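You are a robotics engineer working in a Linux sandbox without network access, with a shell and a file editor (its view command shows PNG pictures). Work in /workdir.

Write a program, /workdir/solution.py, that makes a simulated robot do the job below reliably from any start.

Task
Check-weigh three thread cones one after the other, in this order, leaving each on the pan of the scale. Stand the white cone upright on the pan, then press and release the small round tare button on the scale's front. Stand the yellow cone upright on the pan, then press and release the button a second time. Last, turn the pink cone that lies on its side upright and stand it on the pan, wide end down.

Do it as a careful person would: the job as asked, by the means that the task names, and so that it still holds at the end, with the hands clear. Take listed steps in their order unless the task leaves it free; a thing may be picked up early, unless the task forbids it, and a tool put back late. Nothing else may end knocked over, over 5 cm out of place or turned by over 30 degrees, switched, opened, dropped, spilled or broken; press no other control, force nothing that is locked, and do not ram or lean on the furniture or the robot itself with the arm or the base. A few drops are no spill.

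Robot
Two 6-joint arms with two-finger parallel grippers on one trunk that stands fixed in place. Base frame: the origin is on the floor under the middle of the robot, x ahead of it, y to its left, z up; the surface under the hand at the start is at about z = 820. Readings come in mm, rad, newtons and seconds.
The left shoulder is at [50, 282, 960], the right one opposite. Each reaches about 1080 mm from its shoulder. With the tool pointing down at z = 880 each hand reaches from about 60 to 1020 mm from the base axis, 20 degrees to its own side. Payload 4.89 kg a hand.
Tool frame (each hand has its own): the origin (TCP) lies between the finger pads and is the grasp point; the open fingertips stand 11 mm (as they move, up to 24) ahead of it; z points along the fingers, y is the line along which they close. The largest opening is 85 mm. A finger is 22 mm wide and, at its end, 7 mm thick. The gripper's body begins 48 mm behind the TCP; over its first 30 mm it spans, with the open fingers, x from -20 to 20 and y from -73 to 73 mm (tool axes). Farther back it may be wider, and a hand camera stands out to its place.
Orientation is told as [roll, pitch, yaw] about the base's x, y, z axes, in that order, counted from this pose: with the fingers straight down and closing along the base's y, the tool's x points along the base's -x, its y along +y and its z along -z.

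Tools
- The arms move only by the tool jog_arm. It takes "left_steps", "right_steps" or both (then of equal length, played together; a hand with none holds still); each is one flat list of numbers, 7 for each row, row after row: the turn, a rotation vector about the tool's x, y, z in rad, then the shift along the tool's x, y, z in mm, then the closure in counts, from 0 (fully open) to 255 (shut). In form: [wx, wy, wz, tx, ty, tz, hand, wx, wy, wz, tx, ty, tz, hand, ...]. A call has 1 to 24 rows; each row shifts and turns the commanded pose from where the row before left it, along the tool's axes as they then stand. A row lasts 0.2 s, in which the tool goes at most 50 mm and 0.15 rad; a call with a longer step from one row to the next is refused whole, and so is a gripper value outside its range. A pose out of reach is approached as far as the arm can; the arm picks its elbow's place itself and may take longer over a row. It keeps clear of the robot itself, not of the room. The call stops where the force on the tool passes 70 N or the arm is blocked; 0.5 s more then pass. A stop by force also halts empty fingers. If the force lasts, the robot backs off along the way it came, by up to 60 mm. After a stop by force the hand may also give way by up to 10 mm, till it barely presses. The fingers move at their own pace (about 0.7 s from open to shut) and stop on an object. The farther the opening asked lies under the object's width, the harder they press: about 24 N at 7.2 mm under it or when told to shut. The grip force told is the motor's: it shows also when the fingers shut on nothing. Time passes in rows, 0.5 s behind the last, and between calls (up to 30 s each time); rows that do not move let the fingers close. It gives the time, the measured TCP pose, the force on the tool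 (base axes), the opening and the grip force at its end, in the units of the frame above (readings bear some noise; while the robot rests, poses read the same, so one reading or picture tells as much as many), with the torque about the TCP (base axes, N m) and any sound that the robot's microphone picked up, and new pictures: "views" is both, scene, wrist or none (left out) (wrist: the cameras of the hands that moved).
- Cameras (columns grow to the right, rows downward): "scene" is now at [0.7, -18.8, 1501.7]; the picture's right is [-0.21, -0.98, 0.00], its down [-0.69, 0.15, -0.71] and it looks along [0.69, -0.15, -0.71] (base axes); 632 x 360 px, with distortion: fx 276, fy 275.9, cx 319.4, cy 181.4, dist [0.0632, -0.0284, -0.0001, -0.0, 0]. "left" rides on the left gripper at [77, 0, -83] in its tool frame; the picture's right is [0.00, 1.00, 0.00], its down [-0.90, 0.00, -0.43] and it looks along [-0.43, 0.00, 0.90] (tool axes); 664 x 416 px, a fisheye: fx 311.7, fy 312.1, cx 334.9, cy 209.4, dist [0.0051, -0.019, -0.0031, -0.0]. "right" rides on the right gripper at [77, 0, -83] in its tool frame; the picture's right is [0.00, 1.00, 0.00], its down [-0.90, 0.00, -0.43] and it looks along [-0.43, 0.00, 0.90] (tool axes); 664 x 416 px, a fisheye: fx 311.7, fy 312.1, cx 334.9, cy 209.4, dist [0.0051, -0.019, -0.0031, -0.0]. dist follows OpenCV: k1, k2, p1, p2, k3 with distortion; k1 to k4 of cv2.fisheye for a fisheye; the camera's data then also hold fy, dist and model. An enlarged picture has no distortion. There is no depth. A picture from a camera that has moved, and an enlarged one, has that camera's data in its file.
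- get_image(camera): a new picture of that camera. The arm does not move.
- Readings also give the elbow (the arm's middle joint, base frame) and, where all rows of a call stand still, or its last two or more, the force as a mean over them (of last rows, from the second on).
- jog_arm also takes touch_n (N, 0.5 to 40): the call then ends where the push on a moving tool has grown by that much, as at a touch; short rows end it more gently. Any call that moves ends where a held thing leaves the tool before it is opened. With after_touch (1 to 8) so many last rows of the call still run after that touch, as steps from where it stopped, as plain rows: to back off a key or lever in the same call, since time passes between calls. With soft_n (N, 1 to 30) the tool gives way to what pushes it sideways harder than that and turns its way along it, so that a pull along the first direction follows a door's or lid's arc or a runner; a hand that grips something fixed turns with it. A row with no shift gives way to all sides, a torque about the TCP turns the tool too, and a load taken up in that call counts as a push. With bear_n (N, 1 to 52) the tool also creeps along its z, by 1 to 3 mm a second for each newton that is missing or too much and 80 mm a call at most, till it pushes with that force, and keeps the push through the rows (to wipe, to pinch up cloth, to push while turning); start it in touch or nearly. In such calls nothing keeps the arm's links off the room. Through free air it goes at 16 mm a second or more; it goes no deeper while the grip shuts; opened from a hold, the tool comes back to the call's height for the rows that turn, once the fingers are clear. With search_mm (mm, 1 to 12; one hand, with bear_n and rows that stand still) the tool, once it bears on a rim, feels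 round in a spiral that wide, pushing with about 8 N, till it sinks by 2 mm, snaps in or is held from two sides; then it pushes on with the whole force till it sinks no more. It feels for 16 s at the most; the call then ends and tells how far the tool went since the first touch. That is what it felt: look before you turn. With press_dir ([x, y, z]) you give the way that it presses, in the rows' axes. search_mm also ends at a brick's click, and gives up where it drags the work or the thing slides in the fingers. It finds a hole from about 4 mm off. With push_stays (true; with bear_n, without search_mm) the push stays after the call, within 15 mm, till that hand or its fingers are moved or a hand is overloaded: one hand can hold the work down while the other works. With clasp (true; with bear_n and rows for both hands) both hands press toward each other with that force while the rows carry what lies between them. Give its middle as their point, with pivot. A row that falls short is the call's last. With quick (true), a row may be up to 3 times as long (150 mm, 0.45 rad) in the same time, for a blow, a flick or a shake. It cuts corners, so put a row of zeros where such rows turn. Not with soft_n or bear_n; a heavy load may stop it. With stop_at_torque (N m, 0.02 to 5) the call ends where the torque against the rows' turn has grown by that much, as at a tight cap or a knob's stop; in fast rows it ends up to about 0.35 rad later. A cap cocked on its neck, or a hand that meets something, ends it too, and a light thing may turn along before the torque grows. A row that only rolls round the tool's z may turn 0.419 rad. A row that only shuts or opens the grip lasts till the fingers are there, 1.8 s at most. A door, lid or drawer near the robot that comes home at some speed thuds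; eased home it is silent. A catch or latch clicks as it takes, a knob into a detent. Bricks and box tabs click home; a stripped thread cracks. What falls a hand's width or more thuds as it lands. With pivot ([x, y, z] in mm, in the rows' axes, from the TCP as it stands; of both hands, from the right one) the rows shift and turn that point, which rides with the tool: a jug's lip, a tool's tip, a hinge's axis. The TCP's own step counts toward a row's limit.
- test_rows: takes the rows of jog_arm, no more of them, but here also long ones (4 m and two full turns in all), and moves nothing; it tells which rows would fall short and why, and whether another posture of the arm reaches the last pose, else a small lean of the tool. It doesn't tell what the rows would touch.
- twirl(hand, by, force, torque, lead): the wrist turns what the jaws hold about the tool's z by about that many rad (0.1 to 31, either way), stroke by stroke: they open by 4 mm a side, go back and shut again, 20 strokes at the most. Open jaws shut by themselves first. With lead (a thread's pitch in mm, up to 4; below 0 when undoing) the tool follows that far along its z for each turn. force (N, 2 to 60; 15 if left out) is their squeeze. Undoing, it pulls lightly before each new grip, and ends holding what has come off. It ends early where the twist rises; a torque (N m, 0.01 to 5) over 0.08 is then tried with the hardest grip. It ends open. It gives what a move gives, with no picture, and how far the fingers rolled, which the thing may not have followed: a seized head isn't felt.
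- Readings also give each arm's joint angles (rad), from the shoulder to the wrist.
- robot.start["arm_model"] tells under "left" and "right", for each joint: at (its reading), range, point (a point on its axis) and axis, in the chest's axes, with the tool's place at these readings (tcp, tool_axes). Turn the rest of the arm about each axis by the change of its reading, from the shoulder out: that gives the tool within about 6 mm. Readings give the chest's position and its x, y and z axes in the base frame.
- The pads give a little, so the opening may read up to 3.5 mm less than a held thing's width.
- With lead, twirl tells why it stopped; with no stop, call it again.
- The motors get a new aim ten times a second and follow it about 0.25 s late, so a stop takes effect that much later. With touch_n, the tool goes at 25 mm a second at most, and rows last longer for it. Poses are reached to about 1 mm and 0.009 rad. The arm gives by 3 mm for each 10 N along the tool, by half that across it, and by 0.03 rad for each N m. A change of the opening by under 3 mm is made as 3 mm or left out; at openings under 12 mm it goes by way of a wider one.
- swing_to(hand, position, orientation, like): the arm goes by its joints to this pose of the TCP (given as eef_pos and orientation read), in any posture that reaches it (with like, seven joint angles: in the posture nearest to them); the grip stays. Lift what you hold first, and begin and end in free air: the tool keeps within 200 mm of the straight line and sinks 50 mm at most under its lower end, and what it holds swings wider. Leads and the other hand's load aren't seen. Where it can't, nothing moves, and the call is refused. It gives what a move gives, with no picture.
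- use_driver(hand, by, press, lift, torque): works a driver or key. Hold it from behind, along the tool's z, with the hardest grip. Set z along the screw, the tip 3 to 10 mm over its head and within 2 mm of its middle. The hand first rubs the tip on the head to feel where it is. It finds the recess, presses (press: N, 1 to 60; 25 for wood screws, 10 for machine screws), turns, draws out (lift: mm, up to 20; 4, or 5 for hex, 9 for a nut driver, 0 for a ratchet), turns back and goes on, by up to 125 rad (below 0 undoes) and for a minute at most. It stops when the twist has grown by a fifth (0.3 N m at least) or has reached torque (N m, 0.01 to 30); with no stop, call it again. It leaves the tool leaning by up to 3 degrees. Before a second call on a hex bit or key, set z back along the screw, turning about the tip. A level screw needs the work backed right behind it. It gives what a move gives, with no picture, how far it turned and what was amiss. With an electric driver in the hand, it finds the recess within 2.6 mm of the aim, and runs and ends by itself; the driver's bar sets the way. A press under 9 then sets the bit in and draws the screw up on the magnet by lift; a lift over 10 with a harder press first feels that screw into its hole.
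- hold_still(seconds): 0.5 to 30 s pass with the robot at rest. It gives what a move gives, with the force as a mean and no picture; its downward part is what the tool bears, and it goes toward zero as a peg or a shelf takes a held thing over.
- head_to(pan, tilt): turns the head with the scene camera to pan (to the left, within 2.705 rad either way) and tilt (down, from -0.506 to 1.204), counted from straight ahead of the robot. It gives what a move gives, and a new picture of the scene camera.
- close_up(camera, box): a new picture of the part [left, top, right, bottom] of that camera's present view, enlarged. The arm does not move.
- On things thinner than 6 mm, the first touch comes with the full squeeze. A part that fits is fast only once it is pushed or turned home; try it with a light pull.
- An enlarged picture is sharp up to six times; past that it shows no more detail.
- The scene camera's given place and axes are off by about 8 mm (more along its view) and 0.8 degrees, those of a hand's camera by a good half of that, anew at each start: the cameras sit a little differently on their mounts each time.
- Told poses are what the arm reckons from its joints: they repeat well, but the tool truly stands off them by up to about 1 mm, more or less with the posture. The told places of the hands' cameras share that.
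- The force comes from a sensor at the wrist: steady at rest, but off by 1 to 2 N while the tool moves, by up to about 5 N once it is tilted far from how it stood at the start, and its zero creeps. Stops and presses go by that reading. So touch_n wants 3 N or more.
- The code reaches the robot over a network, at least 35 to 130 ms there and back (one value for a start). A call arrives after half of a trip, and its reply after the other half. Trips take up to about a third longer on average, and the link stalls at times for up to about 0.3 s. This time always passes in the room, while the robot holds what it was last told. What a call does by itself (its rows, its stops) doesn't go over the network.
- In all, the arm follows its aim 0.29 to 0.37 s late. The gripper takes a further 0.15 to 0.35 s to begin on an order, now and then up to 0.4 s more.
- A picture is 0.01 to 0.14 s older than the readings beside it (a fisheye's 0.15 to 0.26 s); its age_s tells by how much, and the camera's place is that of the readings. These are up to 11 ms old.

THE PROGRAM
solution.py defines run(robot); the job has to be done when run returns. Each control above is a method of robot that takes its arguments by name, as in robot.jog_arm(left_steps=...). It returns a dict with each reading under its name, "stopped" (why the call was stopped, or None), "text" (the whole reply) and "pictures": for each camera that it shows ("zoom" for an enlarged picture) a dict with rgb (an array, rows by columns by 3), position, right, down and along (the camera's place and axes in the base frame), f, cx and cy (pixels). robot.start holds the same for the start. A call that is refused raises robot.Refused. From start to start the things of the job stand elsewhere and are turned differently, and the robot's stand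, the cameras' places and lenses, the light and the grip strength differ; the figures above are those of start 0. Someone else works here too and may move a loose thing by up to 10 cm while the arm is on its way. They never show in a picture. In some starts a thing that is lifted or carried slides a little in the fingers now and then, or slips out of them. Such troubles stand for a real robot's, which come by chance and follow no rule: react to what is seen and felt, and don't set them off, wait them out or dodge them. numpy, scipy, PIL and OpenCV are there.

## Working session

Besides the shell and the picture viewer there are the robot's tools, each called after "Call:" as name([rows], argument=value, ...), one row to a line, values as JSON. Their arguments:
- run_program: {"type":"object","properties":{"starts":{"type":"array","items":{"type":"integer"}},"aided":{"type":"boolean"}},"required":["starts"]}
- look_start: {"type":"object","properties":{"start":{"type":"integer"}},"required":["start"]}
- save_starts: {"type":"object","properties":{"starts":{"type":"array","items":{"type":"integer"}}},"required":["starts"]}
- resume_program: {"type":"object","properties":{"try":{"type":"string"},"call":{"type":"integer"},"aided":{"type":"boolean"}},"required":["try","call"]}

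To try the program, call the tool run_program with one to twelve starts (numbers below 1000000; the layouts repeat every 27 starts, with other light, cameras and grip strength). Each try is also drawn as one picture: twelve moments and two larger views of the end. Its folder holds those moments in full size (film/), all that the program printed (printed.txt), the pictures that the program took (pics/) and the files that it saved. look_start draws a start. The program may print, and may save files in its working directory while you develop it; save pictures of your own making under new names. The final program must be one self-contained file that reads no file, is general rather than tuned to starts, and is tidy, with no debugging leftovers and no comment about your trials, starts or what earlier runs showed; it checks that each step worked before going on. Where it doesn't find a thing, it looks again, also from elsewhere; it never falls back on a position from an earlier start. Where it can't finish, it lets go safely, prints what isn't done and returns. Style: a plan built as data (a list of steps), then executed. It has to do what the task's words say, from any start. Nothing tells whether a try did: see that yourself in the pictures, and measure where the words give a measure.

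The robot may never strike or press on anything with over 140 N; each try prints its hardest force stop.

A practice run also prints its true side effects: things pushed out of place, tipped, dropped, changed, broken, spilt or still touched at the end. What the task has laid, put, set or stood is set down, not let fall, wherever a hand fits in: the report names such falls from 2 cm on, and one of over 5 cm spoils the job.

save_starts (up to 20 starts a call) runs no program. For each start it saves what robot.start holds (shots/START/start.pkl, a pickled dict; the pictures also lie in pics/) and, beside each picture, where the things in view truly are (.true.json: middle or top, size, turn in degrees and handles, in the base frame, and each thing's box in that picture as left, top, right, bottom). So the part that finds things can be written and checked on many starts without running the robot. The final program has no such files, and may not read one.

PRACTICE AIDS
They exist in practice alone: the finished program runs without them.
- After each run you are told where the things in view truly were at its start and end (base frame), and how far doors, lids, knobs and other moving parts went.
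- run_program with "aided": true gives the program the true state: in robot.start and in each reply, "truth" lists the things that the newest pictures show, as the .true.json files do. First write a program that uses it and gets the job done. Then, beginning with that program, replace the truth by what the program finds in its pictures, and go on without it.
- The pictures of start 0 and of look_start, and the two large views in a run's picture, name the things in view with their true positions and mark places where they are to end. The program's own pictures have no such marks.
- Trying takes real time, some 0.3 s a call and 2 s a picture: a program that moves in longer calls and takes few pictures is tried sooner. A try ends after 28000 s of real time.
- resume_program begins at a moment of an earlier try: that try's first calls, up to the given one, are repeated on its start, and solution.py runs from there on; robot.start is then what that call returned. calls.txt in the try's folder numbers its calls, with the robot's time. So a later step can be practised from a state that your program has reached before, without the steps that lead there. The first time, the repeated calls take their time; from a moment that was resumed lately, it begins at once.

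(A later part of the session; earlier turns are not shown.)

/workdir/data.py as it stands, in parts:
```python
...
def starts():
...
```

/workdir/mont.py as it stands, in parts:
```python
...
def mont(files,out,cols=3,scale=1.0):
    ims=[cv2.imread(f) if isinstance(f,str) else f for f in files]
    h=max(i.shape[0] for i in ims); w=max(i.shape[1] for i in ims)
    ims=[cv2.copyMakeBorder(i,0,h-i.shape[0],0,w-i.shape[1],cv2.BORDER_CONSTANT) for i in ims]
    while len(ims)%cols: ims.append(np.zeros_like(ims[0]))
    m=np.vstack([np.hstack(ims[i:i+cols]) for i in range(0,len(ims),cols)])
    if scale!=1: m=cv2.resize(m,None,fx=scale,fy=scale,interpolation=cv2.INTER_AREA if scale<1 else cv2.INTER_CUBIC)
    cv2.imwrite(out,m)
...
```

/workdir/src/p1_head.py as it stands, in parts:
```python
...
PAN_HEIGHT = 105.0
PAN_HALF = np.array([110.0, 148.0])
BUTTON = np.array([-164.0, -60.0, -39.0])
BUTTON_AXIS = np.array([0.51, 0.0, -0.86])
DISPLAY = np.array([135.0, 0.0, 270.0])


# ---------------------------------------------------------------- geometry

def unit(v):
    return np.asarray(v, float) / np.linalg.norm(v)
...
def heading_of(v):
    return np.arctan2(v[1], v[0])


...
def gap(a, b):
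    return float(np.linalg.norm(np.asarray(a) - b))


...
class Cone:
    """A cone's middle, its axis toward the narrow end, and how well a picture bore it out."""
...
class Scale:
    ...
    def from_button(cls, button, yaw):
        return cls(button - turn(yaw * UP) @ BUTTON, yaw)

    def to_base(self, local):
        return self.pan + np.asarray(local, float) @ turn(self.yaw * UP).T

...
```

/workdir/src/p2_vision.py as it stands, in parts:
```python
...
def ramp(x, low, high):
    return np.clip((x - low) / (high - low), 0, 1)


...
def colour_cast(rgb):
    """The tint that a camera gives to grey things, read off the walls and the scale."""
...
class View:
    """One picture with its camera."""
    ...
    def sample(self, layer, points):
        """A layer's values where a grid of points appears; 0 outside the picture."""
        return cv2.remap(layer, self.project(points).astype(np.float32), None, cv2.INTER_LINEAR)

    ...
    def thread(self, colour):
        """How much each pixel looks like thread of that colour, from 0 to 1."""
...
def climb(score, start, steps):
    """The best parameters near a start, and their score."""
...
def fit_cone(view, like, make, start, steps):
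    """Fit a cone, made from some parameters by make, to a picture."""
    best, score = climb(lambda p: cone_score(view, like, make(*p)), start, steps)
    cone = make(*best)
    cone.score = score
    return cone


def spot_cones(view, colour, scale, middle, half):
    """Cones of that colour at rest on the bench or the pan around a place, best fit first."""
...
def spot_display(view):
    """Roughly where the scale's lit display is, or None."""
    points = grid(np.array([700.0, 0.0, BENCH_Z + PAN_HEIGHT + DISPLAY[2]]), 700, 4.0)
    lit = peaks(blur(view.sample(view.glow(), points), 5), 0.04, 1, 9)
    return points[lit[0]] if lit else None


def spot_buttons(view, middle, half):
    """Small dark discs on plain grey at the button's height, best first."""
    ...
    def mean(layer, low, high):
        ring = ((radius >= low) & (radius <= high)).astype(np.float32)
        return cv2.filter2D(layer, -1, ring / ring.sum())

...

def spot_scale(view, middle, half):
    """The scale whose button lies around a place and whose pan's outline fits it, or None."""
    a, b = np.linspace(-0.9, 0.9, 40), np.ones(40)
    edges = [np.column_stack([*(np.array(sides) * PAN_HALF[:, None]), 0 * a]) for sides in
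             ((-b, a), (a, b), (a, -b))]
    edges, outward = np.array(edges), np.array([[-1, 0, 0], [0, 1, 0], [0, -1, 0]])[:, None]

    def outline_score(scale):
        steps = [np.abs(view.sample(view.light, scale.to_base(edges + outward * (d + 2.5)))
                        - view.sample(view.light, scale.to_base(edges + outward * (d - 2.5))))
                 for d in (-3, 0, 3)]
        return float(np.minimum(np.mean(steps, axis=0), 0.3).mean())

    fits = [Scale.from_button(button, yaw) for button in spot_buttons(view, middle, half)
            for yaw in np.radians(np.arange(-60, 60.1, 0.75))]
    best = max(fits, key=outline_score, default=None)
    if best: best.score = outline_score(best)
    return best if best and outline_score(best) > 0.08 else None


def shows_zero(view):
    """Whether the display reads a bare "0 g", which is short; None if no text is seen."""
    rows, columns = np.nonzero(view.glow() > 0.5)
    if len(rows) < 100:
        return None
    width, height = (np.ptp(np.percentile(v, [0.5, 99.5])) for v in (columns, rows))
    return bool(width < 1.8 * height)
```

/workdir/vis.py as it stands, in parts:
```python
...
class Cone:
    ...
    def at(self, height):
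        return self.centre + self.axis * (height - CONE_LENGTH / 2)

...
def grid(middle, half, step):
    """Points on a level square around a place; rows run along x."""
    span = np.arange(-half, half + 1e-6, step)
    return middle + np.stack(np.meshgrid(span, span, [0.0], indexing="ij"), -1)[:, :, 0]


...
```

View /workdir/tmp/a.png

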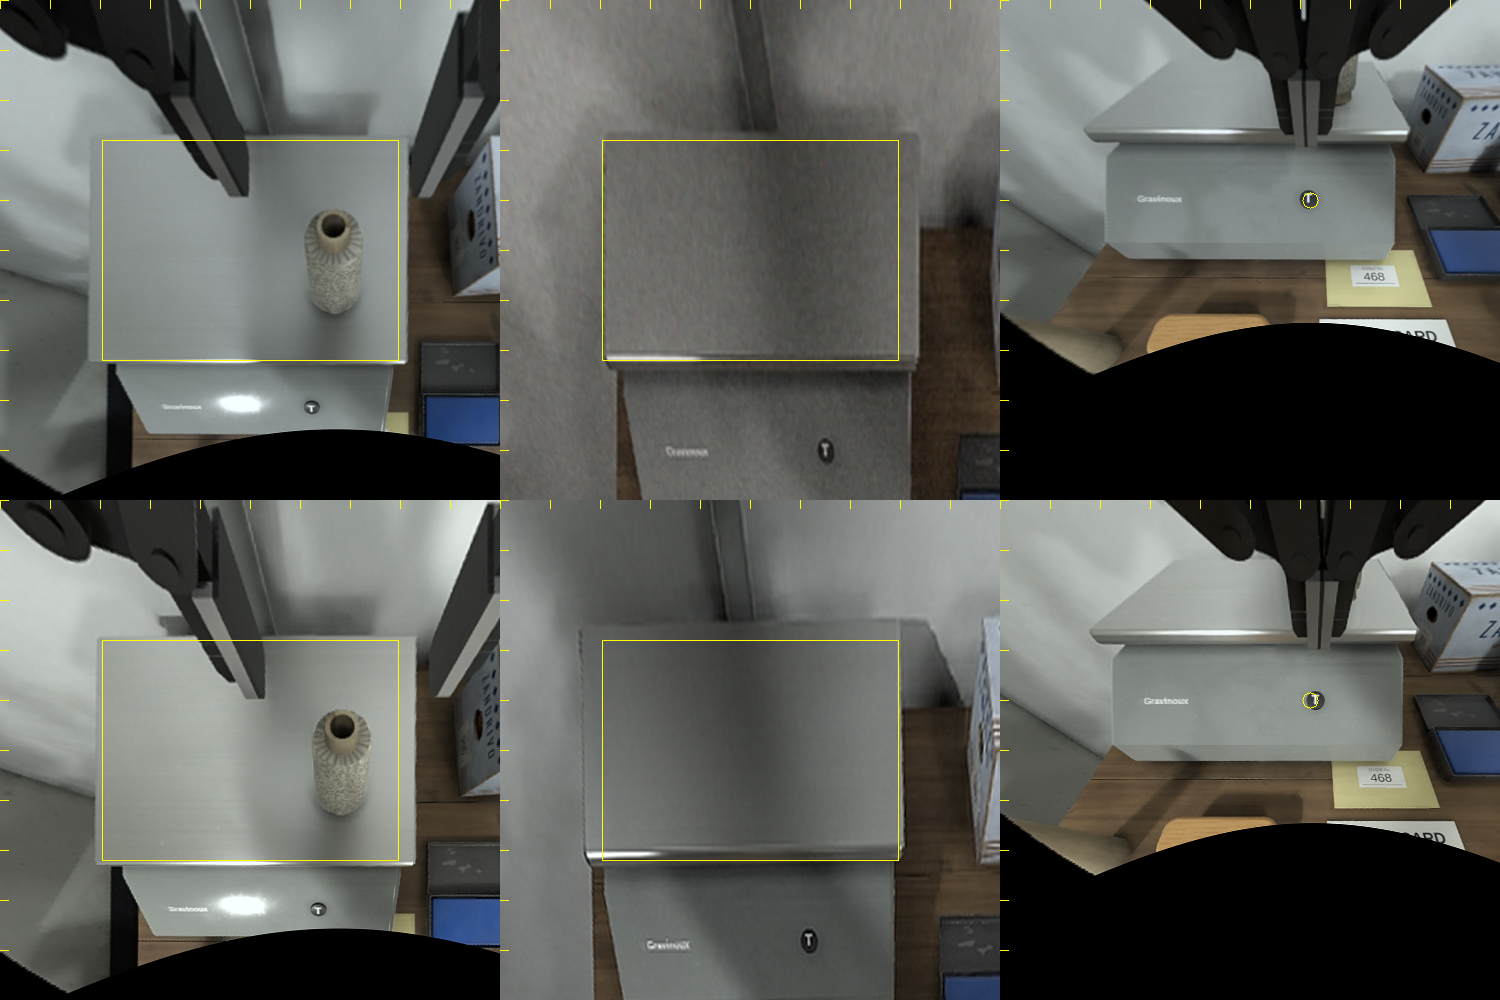

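```bash
cd /workdir; python3 - <<'E'
import re
s=open('src/p2_vision.py').read()
a=s.index('def spot_scale'); b=s.index('def shows_zero')
s=s[:a]+'''def spot_scale(view, middle, half):
    """The scale whose button lies around a place, turned so that its grey body fits; or None."""
    grey = ramp(np.hypot(view.red, view.blue), 0.2, 0.07).astype(np.float32)
    edges = np.vstack([np.linspace(a, b, count) for a, b, count, _ in BODY_EDGES])
    outward = np.vstack([np.tile(way, (count, 1)) for _, _, count, way in BODY_EDGES])
    band = outward * np.array([2.0, 5.0, 8.0, 12.0])[:, None, None]

    def outline_score(button, yaw, dx=0.0, dy=0.0):
        scale = Scale.from_button(button + [dx, dy, 0], yaw)
        inside, outside = (view.sample(grey, scale.to_base(edges + way * band)) for way in (-1, 1))
        return float((inside - outside).mean())

    fits = []
    for button in spot_buttons(view, middle, half):
        yaw = max(np.radians(np.arange(-70, 71, 2)), key=lambda a: outline_score(button, a))
        (yaw, dx, dy), score = climb(lambda p: outline_score(button, *p), [yaw, 0, 0], [0.03, 3, 3])
        if score > 0.4 and np.hypot(dx, dy) < 15:
            fits.append((score, Scale.from_button(button, yaw)))
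            fits[-1][1].score=score
    return max(fits, key=lambda fit: fit[0])[1] if fits else None


'''+s[b:]
open('src/p2_vision.py','w').write(s)
s=open('src/p1_head.py').read()
s=s.replace('PAN_HALF = np.array([110.0, 148.0])','PAN_HALF = np.array([116.0, 160.0])')
s=s.replace('''DISPLAY = np.array([135.0, 0.0, 270.0])
''','''DISPLAY = np.array([135.0, 0.0, 270.0])
# The outline of its front, each edge as: from, to, points on it, the way out of the body.
BODY_EDGES = (((-200, -140, -105), (-200, 140, -105), 40, (-1, 0, 0)),
              ((-195, -145, -60), (-135, -145, -25), 10, (0, -1, 0)),
              ((-195, 145, -60), (-135, 145, -25), 10, (0, 1, 0)))
''')
open('src/p1_head.py','w').write(s)
E
cat src/p1_head.py src/p2_vision.py > vis.py
cat > t3.py <<'E'
import time,sys,pickle
from vis import *; from data import *
np.set_printoptions(precision=1,suppress=True,linewidth=200)
def fmt(f,B): return ('None' if f is None else f"{(f.to_base(BUTTON)-B)[:2]} {np.degrees(f.yaw):.1f} {f.score:.2f}").ljust(26)
for s,d,T in list(starts())[:27:2]:
    print(s,*[c+' '+fmt(spot_scale(View(p,colour_cast(p['rgb'])),T['button']+[30,-20,0],250),T['button']) for c,p in d['pictures'].items()])
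for s in (0,1,2,5):
    L=pickle.load(open(f'runs/005_start{s}/log.pkl','rb')); print('==',s)
    pan=np.array([t for t in L[2][3]['truth'] if t['name']=='shop scale pan'][0]['top']); B=pan+BUTTON; sc=Scale(pan,0)
    st=pickle.load(open(f'shots/{s}/start.pkl','rb')); cast={c:colour_cast(p['rgb']) for c,p in st['pictures'].items()}; cast['zoom']=cast['scene']
    print('scene zoom',fmt(spot_scale(View(L[4][3]['pictures']['zoom'],cast['zoom']),B+[40,30,0],300),B), 'disp',[shows_zero(View(r['pictures']['zoom'],cast['zoom'])) for n,t,k,r in L if t.startswith('disp')], spot_display(View(L[2][3]['pictures']['scene'],cast['zoom']))-pan)
    for i,(n,t,k,r) in enumerate(L):
        if 'left' not in r['pictures']: continue
        v=View(r['pictures']['left'],cast['left']); p=np.array(r['left_eef_pos']); w=r['left_gripper_width']
        if w<1 and 90<gap(p,B)<130: print(i,'button',fmt(spot_scale(v,B+[10,10,0],80),B)); continue
        cones=[np.array(t['centre']) for t in r['truth'] if t['name']=='thread cone']; c=min(cones,key=lambda c:gap(c,p))
        if gap(c,p)>200: continue
        best=max(((k,f[0]) for k in ('white','yellow','pink') for f in [[x for x in spot_cones(v,k,sc,c,120) if gap(x.centre,c)<50]] if f),key=lambda x:x[1].score,default=None)
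        R=Rotation.from_euler('xyz',r['left_orientation']).as_matrix()@np.diag([-1,1,-1.])
        if w>50: print(i,'d',round(gap(c,p)),best and (best[0],R.T@(best[1].centre-c),best[1].upright or round(np.degrees(heading_of(best[1].axis)),1),round(best[1].score,2)))
        elif w>30:
            for k in ('white','yellow','pink'):
                like=v.thread(k); a0=np.radians(50) if abs(R[2,2])<0.9 else 0.
                f=fit_cone(v,like,lambda x,y,z,a:Cone(p+R@[x,y,z],R@[-np.sin(a),0,-np.cos(a)]),[0,0,22 if a0==0 else 3,a0],[4,2,4,0.1])
                if f.score>0.4: print(i,'   held',k,R.T@(f.centre-c),round(np.degrees(np.arccos(-(R.T@f.axis)[2])*np.sign(-(R.T@f.axis)[0])-a0),1),round(f.score,2))
E
python3 t3.py 2>&1 | sed 's/np.True_/up/; s/np.float64//g; s/array//'
```

```text
0 scene None                       right None                       left None                      
2 scene None                       right None                       left [-1. -0.] 0.3 0.77        
4 scene [ -4. -13.] 0.5 0.66       right None                       left [5. 1.] 0.5 0.78          
6 scene [-4.  5.] 2.0 0.64         right None                       left None                      
8 scene [0. 2.] 2.1 0.71           right [-7.  0.] 0.2 0.57         left [-1. -1.] 0.9 0.79        
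10 scene [-10.  -8.] 2.4 0.68       right [ 2. -6.] 0.5 0.67         left [1. 0.] 0.5 0.79          
12 scene None                       right None                       left None                      
14 scene [20.  9.] 0.4 0.64         right None                       left [-2.  5.] 0.1 0.72        
16 scene None                       right [ 5. -6.] 0.8 0.68         left [ 4. -5.] 0.4 0.82        
18 scene None                       right None                       left None                      
20 scene None                       right [ 1. -3.] 0.7 0.56         left None                      
22 scene None                       right None                       left None                      
24 scene None                       right None                       left None                      
26 scene [ 15. -16.] 1.1 0.63       right None                       left [1. 2.] -0.1 0.81         
== 0
scene zoom None                       disp [False, False, False, False] [128.  12. 270.]
5 d 155 ('white', ([ 3.2, -4. , -0. ]), up, (0.79))
6 d 84 ('white', ([ 3.5, -1.7, -0. ]), up, (0.77))
12 d 156 ('white', ([ 4.4, -1.8, -0. ]), up, (0.79))
13 d 84 ('white', ([ 3.5, -1.8,  0. ]), up, (0.77))
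16    held white [ 1.8 -1.6 -0.9] 0.4 0.78
17    held white [ 3.  -1.7 -0.2] 1.8 0.69
21 d 97 ('white', ([ 5.8, -1.1, -0. ]), up, (0.59))
23 button [-8. -2.] 0.3 0.79        
30 d 157 ('yellow', ([ 5.7, -3. , -0. ]), up, (0.89))
31 d 84 ('yellow', ([ 2.9, -2. ,  0. ]), up, (0.91))
37 d 155 ('yellow', ([ 3.4, -2.2, -0. ]), up, (0.89))
38 d 84 ('yellow', ([ 3.4, -2.4, -0. ]), up, (0.91))
44 d 156 ('yellow', ([ 4., -2.,  0.]), up, (0.89))
45 d 84 ('yellow', ([ 2.5, -2.1, -0. ]), up, (0.92))
48    held yellow [ 3.8 -2.2 -2.8] -1.8 0.89
49    held yellow [ 2.  -2.2 -1. ] -1.3 0.88
53 d 106 ('yellow', ([ 3.5, -1.4,  0. ]), up, (0.72))
55 button [-8. -3.] 0.2 0.80        
62 d 169 ('pink', ([ 2.2, -2.9, -0.5]), (-115.6), (0.93))
63 d 91 ('pink', ([ 1.6, -2.1,  0.8]), (-115.0), (0.96))
66    held pink [ 3.  -2.4 -3.6] 7.8 0.84
67    held pink [ 2.2 -1.8  1. ] 7.1 0.88
68    held pink [ 2.4 -2.2  2.4] 6.0 0.87
70    held pink [ 1.2 -1.7  3.4] 5.1 0.88
72 d 94 ('pink', ([ 3.1, -1.1, -3.7]), up, (0.91))
== 1
scene zoom [13.  5.] 1.9 0.79         disp [False, False, False, False] [170.  24. 270.]
5 d 156 ('white', ([ -0.7, -11.1,  -0. ]), up, (0.82))
6 d 84 ('white', ([-2.8, -6.1,  0. ]), up, (0.83))
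9    held white [-3.3 -4.8 -0.5] 1.8 0.8
10    held white [-2.  -4.3 -2.1] 2.5 0.73
14 d 107 ('white', ([-2.5, -5.1,  0. ]), up, (0.67))
16 button [ 0. -5.] 0.5 0.80        
23 d 157 ('yellow', ([-1.4, -6.3,  0. ]), up, (0.88))
24 d 84 ('yellow', ([-2.5, -5.3,  0. ]), up, (0.92))
27    held yellow [-1.  -4.5 -5.8] -1.8 0.88
28    held yellow [-1.7 -4.5 -5.1] -1.6 0.84
32 d 107 ('yellow', ([-4.3, -4.6, -0. ]), up, (0.76))
34 button [ 1. -7.] 0.5 0.80        
41 d 169 ('pink', ([-4.2, -5.3, -0.5]), (-115.2), (0.93))
42 d 98 ('pink', ([-2.1, -4.3, -2.2]), (-114.6), (0.95))
51 d 140 ('yellow', ([-4.1, -9.7,  4.9]), up, (0.89))
== 2
scene zoom None                       disp [False, False, False, False] [148.   6. 270.]
5 d 155 ('white', ([-2.4, -0.9, -0. ]), up, (0.78))
6 d 84 ('white', ([-3.2,  1.8, -0. ]), up, (0.77))
9    held white [-3.1  1.4 -1.8] 0.8 0.81
10    held white [-2.   1.4 -2.1] 2.2 0.74
14 d 107 ('white', ([-3.1,  1.8,  0. ]), up, (0.67))
16 button [1. 2.] 0.3 0.79          
23 d 157 ('yellow', ([-0.5,  0.3,  0. ]), up, (0.9))
24 d 84 ('yellow', ([-3.1,  1.2, -0. ]), up, (0.93))
27    held yellow [-2.4  1.2 -3.9] -2.1 0.89
28    held yellow [-2.9  1.4 -2.6] -1.6 0.86
32 d 107 ('yellow', ([-4.4,  2.3, -0. ]), up, (0.8))
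34 button [2. 1.] 0.2 0.80          
41 d 170 ('pink', ([-4.7,  2.9, -0.5]), (-115.7), (0.92))
42 d 90 ('pink', ([-2.2,  2.5, -2.8]), (-114.6), (0.94))
45    held pink [-3.   2.  -5.1] 4.9 0.89
46    held pink [-3.7  2.1  0.4] 7.5 0.86
47    held pink [-4.   2.3 -1.1] 6.3 0.86
49    held pink [-4.   2.1 -1.2] 6.0 0.85
51 d 93 ('pink', ([-4.8,  2.4,  5.8]), up, (0.92))
== 5
scene zoom None                       disp [False, False, False, False] [142.   6. 270.]
5 d 156 ('white', ([ 5. , -9.4, -0. ]), up, (0.62))
6 d 84 ('white', ([ 2.9, -6.5,  0.1]), up, (0.52))
9    held white [ 1.9 -5.2  4.6] 1.9 0.76
10    held white [ 2.8 -5.1  3.6] 1.5 0.74
14 d 106 ('white', ([ 4.9, -6. ,  0. ]), up, (0.7))
16 button [-6. -5.] 0.9 0.80        
23 d 157 ('yellow', ([ 6.1, -7.9, -0. ]), up, (0.85))
24 d 84 ('yellow', ([ 5.7, -5.8,  0. ]), up, (0.86))
27    held yellow [ 4.4 -4.9  1.7] -0.7 0.85
28    held yellow [ 2.9 -5.3  1.6] -1.7 0.82
32 d 107 ('yellow', ([ 3.8, -5.6, -0. ]), up, (0.78))
34 button [-7. -8.] 0.9 0.80        
41 d 169 ('pink', ([-0.2, -6.9, -0.5]), (-115.6), (0.84))
42 d 90 ('pink', ([ 2.4, -5.4,  1.6]), (-114.2), (0.95))
51 d 139 ('yellow', ([ 1.6, -6.6, -1.9]), up, (0.77))
```

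```bash
cd /workdir; python3 - <<'E'
import pickle
from vis import *; from mont import mont
out=[]
for s,i in ((5,6),(5,5),(0,21),(5,14)):
    L=pickle.load(open(f'runs/005_start{s}/log.pkl','rb')); st=pickle.load(open(f'shots/{s}/start.pkl','rb'))
    p=L[i][3]['pictures']['left']; cast=colour_cast(st['pictures']['left']['rgb']); v=View(p,cast); print(cast,colour_cast(p['rgb']))
    c=lambda a: a[90:300,230:440]
    out.append(np.hstack([c(p['rgb'][...,::-1]),c(cv2.cvtColor((v.thread('white')*255).astype(np.uint8),8)),c(cv2.cvtColor(np.clip((v.red-v.blue)*500+50,0,255).astype(np.uint8),8))]))
    print(p['rgb'][170:200:6,330], (v.red-v.blue)[170:200:6,330])
mont(out,'tmp/a.png',2,1)
for s in (0,1,2,5):
    L=pickle.load(open(f'runs/005_start{s}/log.pkl','rb')); st=pickle.load(open(f'shots/{s}/start.pkl','rb'))
    pan=np.array([t for t in L[2][3]['truth'] if t['name']=='shop scale pan'][0]['top']); B=pan+BUTTON
    v=View(L[4][3]['pictures']['zoom'],colour_cast(st['pictures']['scene']['rgb']))
    P=grid(B,60,1.0); l=v.sample(v.light,P); t=v.sample(np.hypot(v.red,v.blue),P)
    r=np.hypot(*np.mgrid[-24:25,-24:25]); m=lambda a,lo,hi: cv2.filter2D(a,-1,((r>=lo)&(r<=hi)).astype(np.float32)/((r>=lo)&(r<=hi)).sum())
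    a=m(l,14,24); d=(a-m(l,3,8.5))[30:-30,30:-30]; at=np.unravel_index(d.argmax(),d.shape); at2=(at[0]+30,at[1]+30)
    print(s,at,d.max(),np.sqrt(m(l*l,14,24)-a*a)[at2],m(t,0,24)[at2],spot_buttons(v,B,300))
E
```

```text
[ 0.08776188 -0.09094906] [ 0.09299994 -0.11525393]
[[249 228 202]
 [241 222 195]
 [255 255 230]
 [255 241 214]
 [250 235 209]] [ 0.01956129  0.01060104 -0.0621376  -0.00365353 -0.01200151]
[ 0.08776188 -0.09094906] [ 0.09058428 -0.10951757]
[[204 182 157]
 [194 163 126]
 [208 179 144]
 [ 29  19   4]
 [ 79  61  43]] [0.07527304 0.21553326 0.18170547 0.48991013 0.30792475]
[ 0.00736475 -0.0504775 ] [ 0.00770521 -0.04530954]
[[238 231 212]
 [247 238 220]
 [227 218 201]
 [223 216 196]
 [200 192 173]] [0.05683613 0.05374527 0.0576334  0.06459808 0.07421446]
[ 0.08776188 -0.09094906] [ 0.08317471 -0.08223772]
[[175 155 131]
 [164 144 122]
 [163 143 119]
 [165 145 122]
 [120 105  88]] [0.10042763 0.11522627 0.12039042 0.11299801 0.10894775]
0 (np.int64(27), np.int64(32)) 0.43117285 0.08276043 0.018455297 [array([694.,  62., 886.])]
1 (np.int64(42), np.int64(35)) 0.45504975 0.051840663 0.017462429 [array([659.,  65., 886.])]
2 (np.int64(34), np.int64(21)) 0.3801651 0.044387963 0.015927456 [array([701., 101., 886.])]
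5 (np.int64(26), np.int64(31)) 0.36679173 0.09240779 0.018086758 [array([643., 110., 886.])]
```

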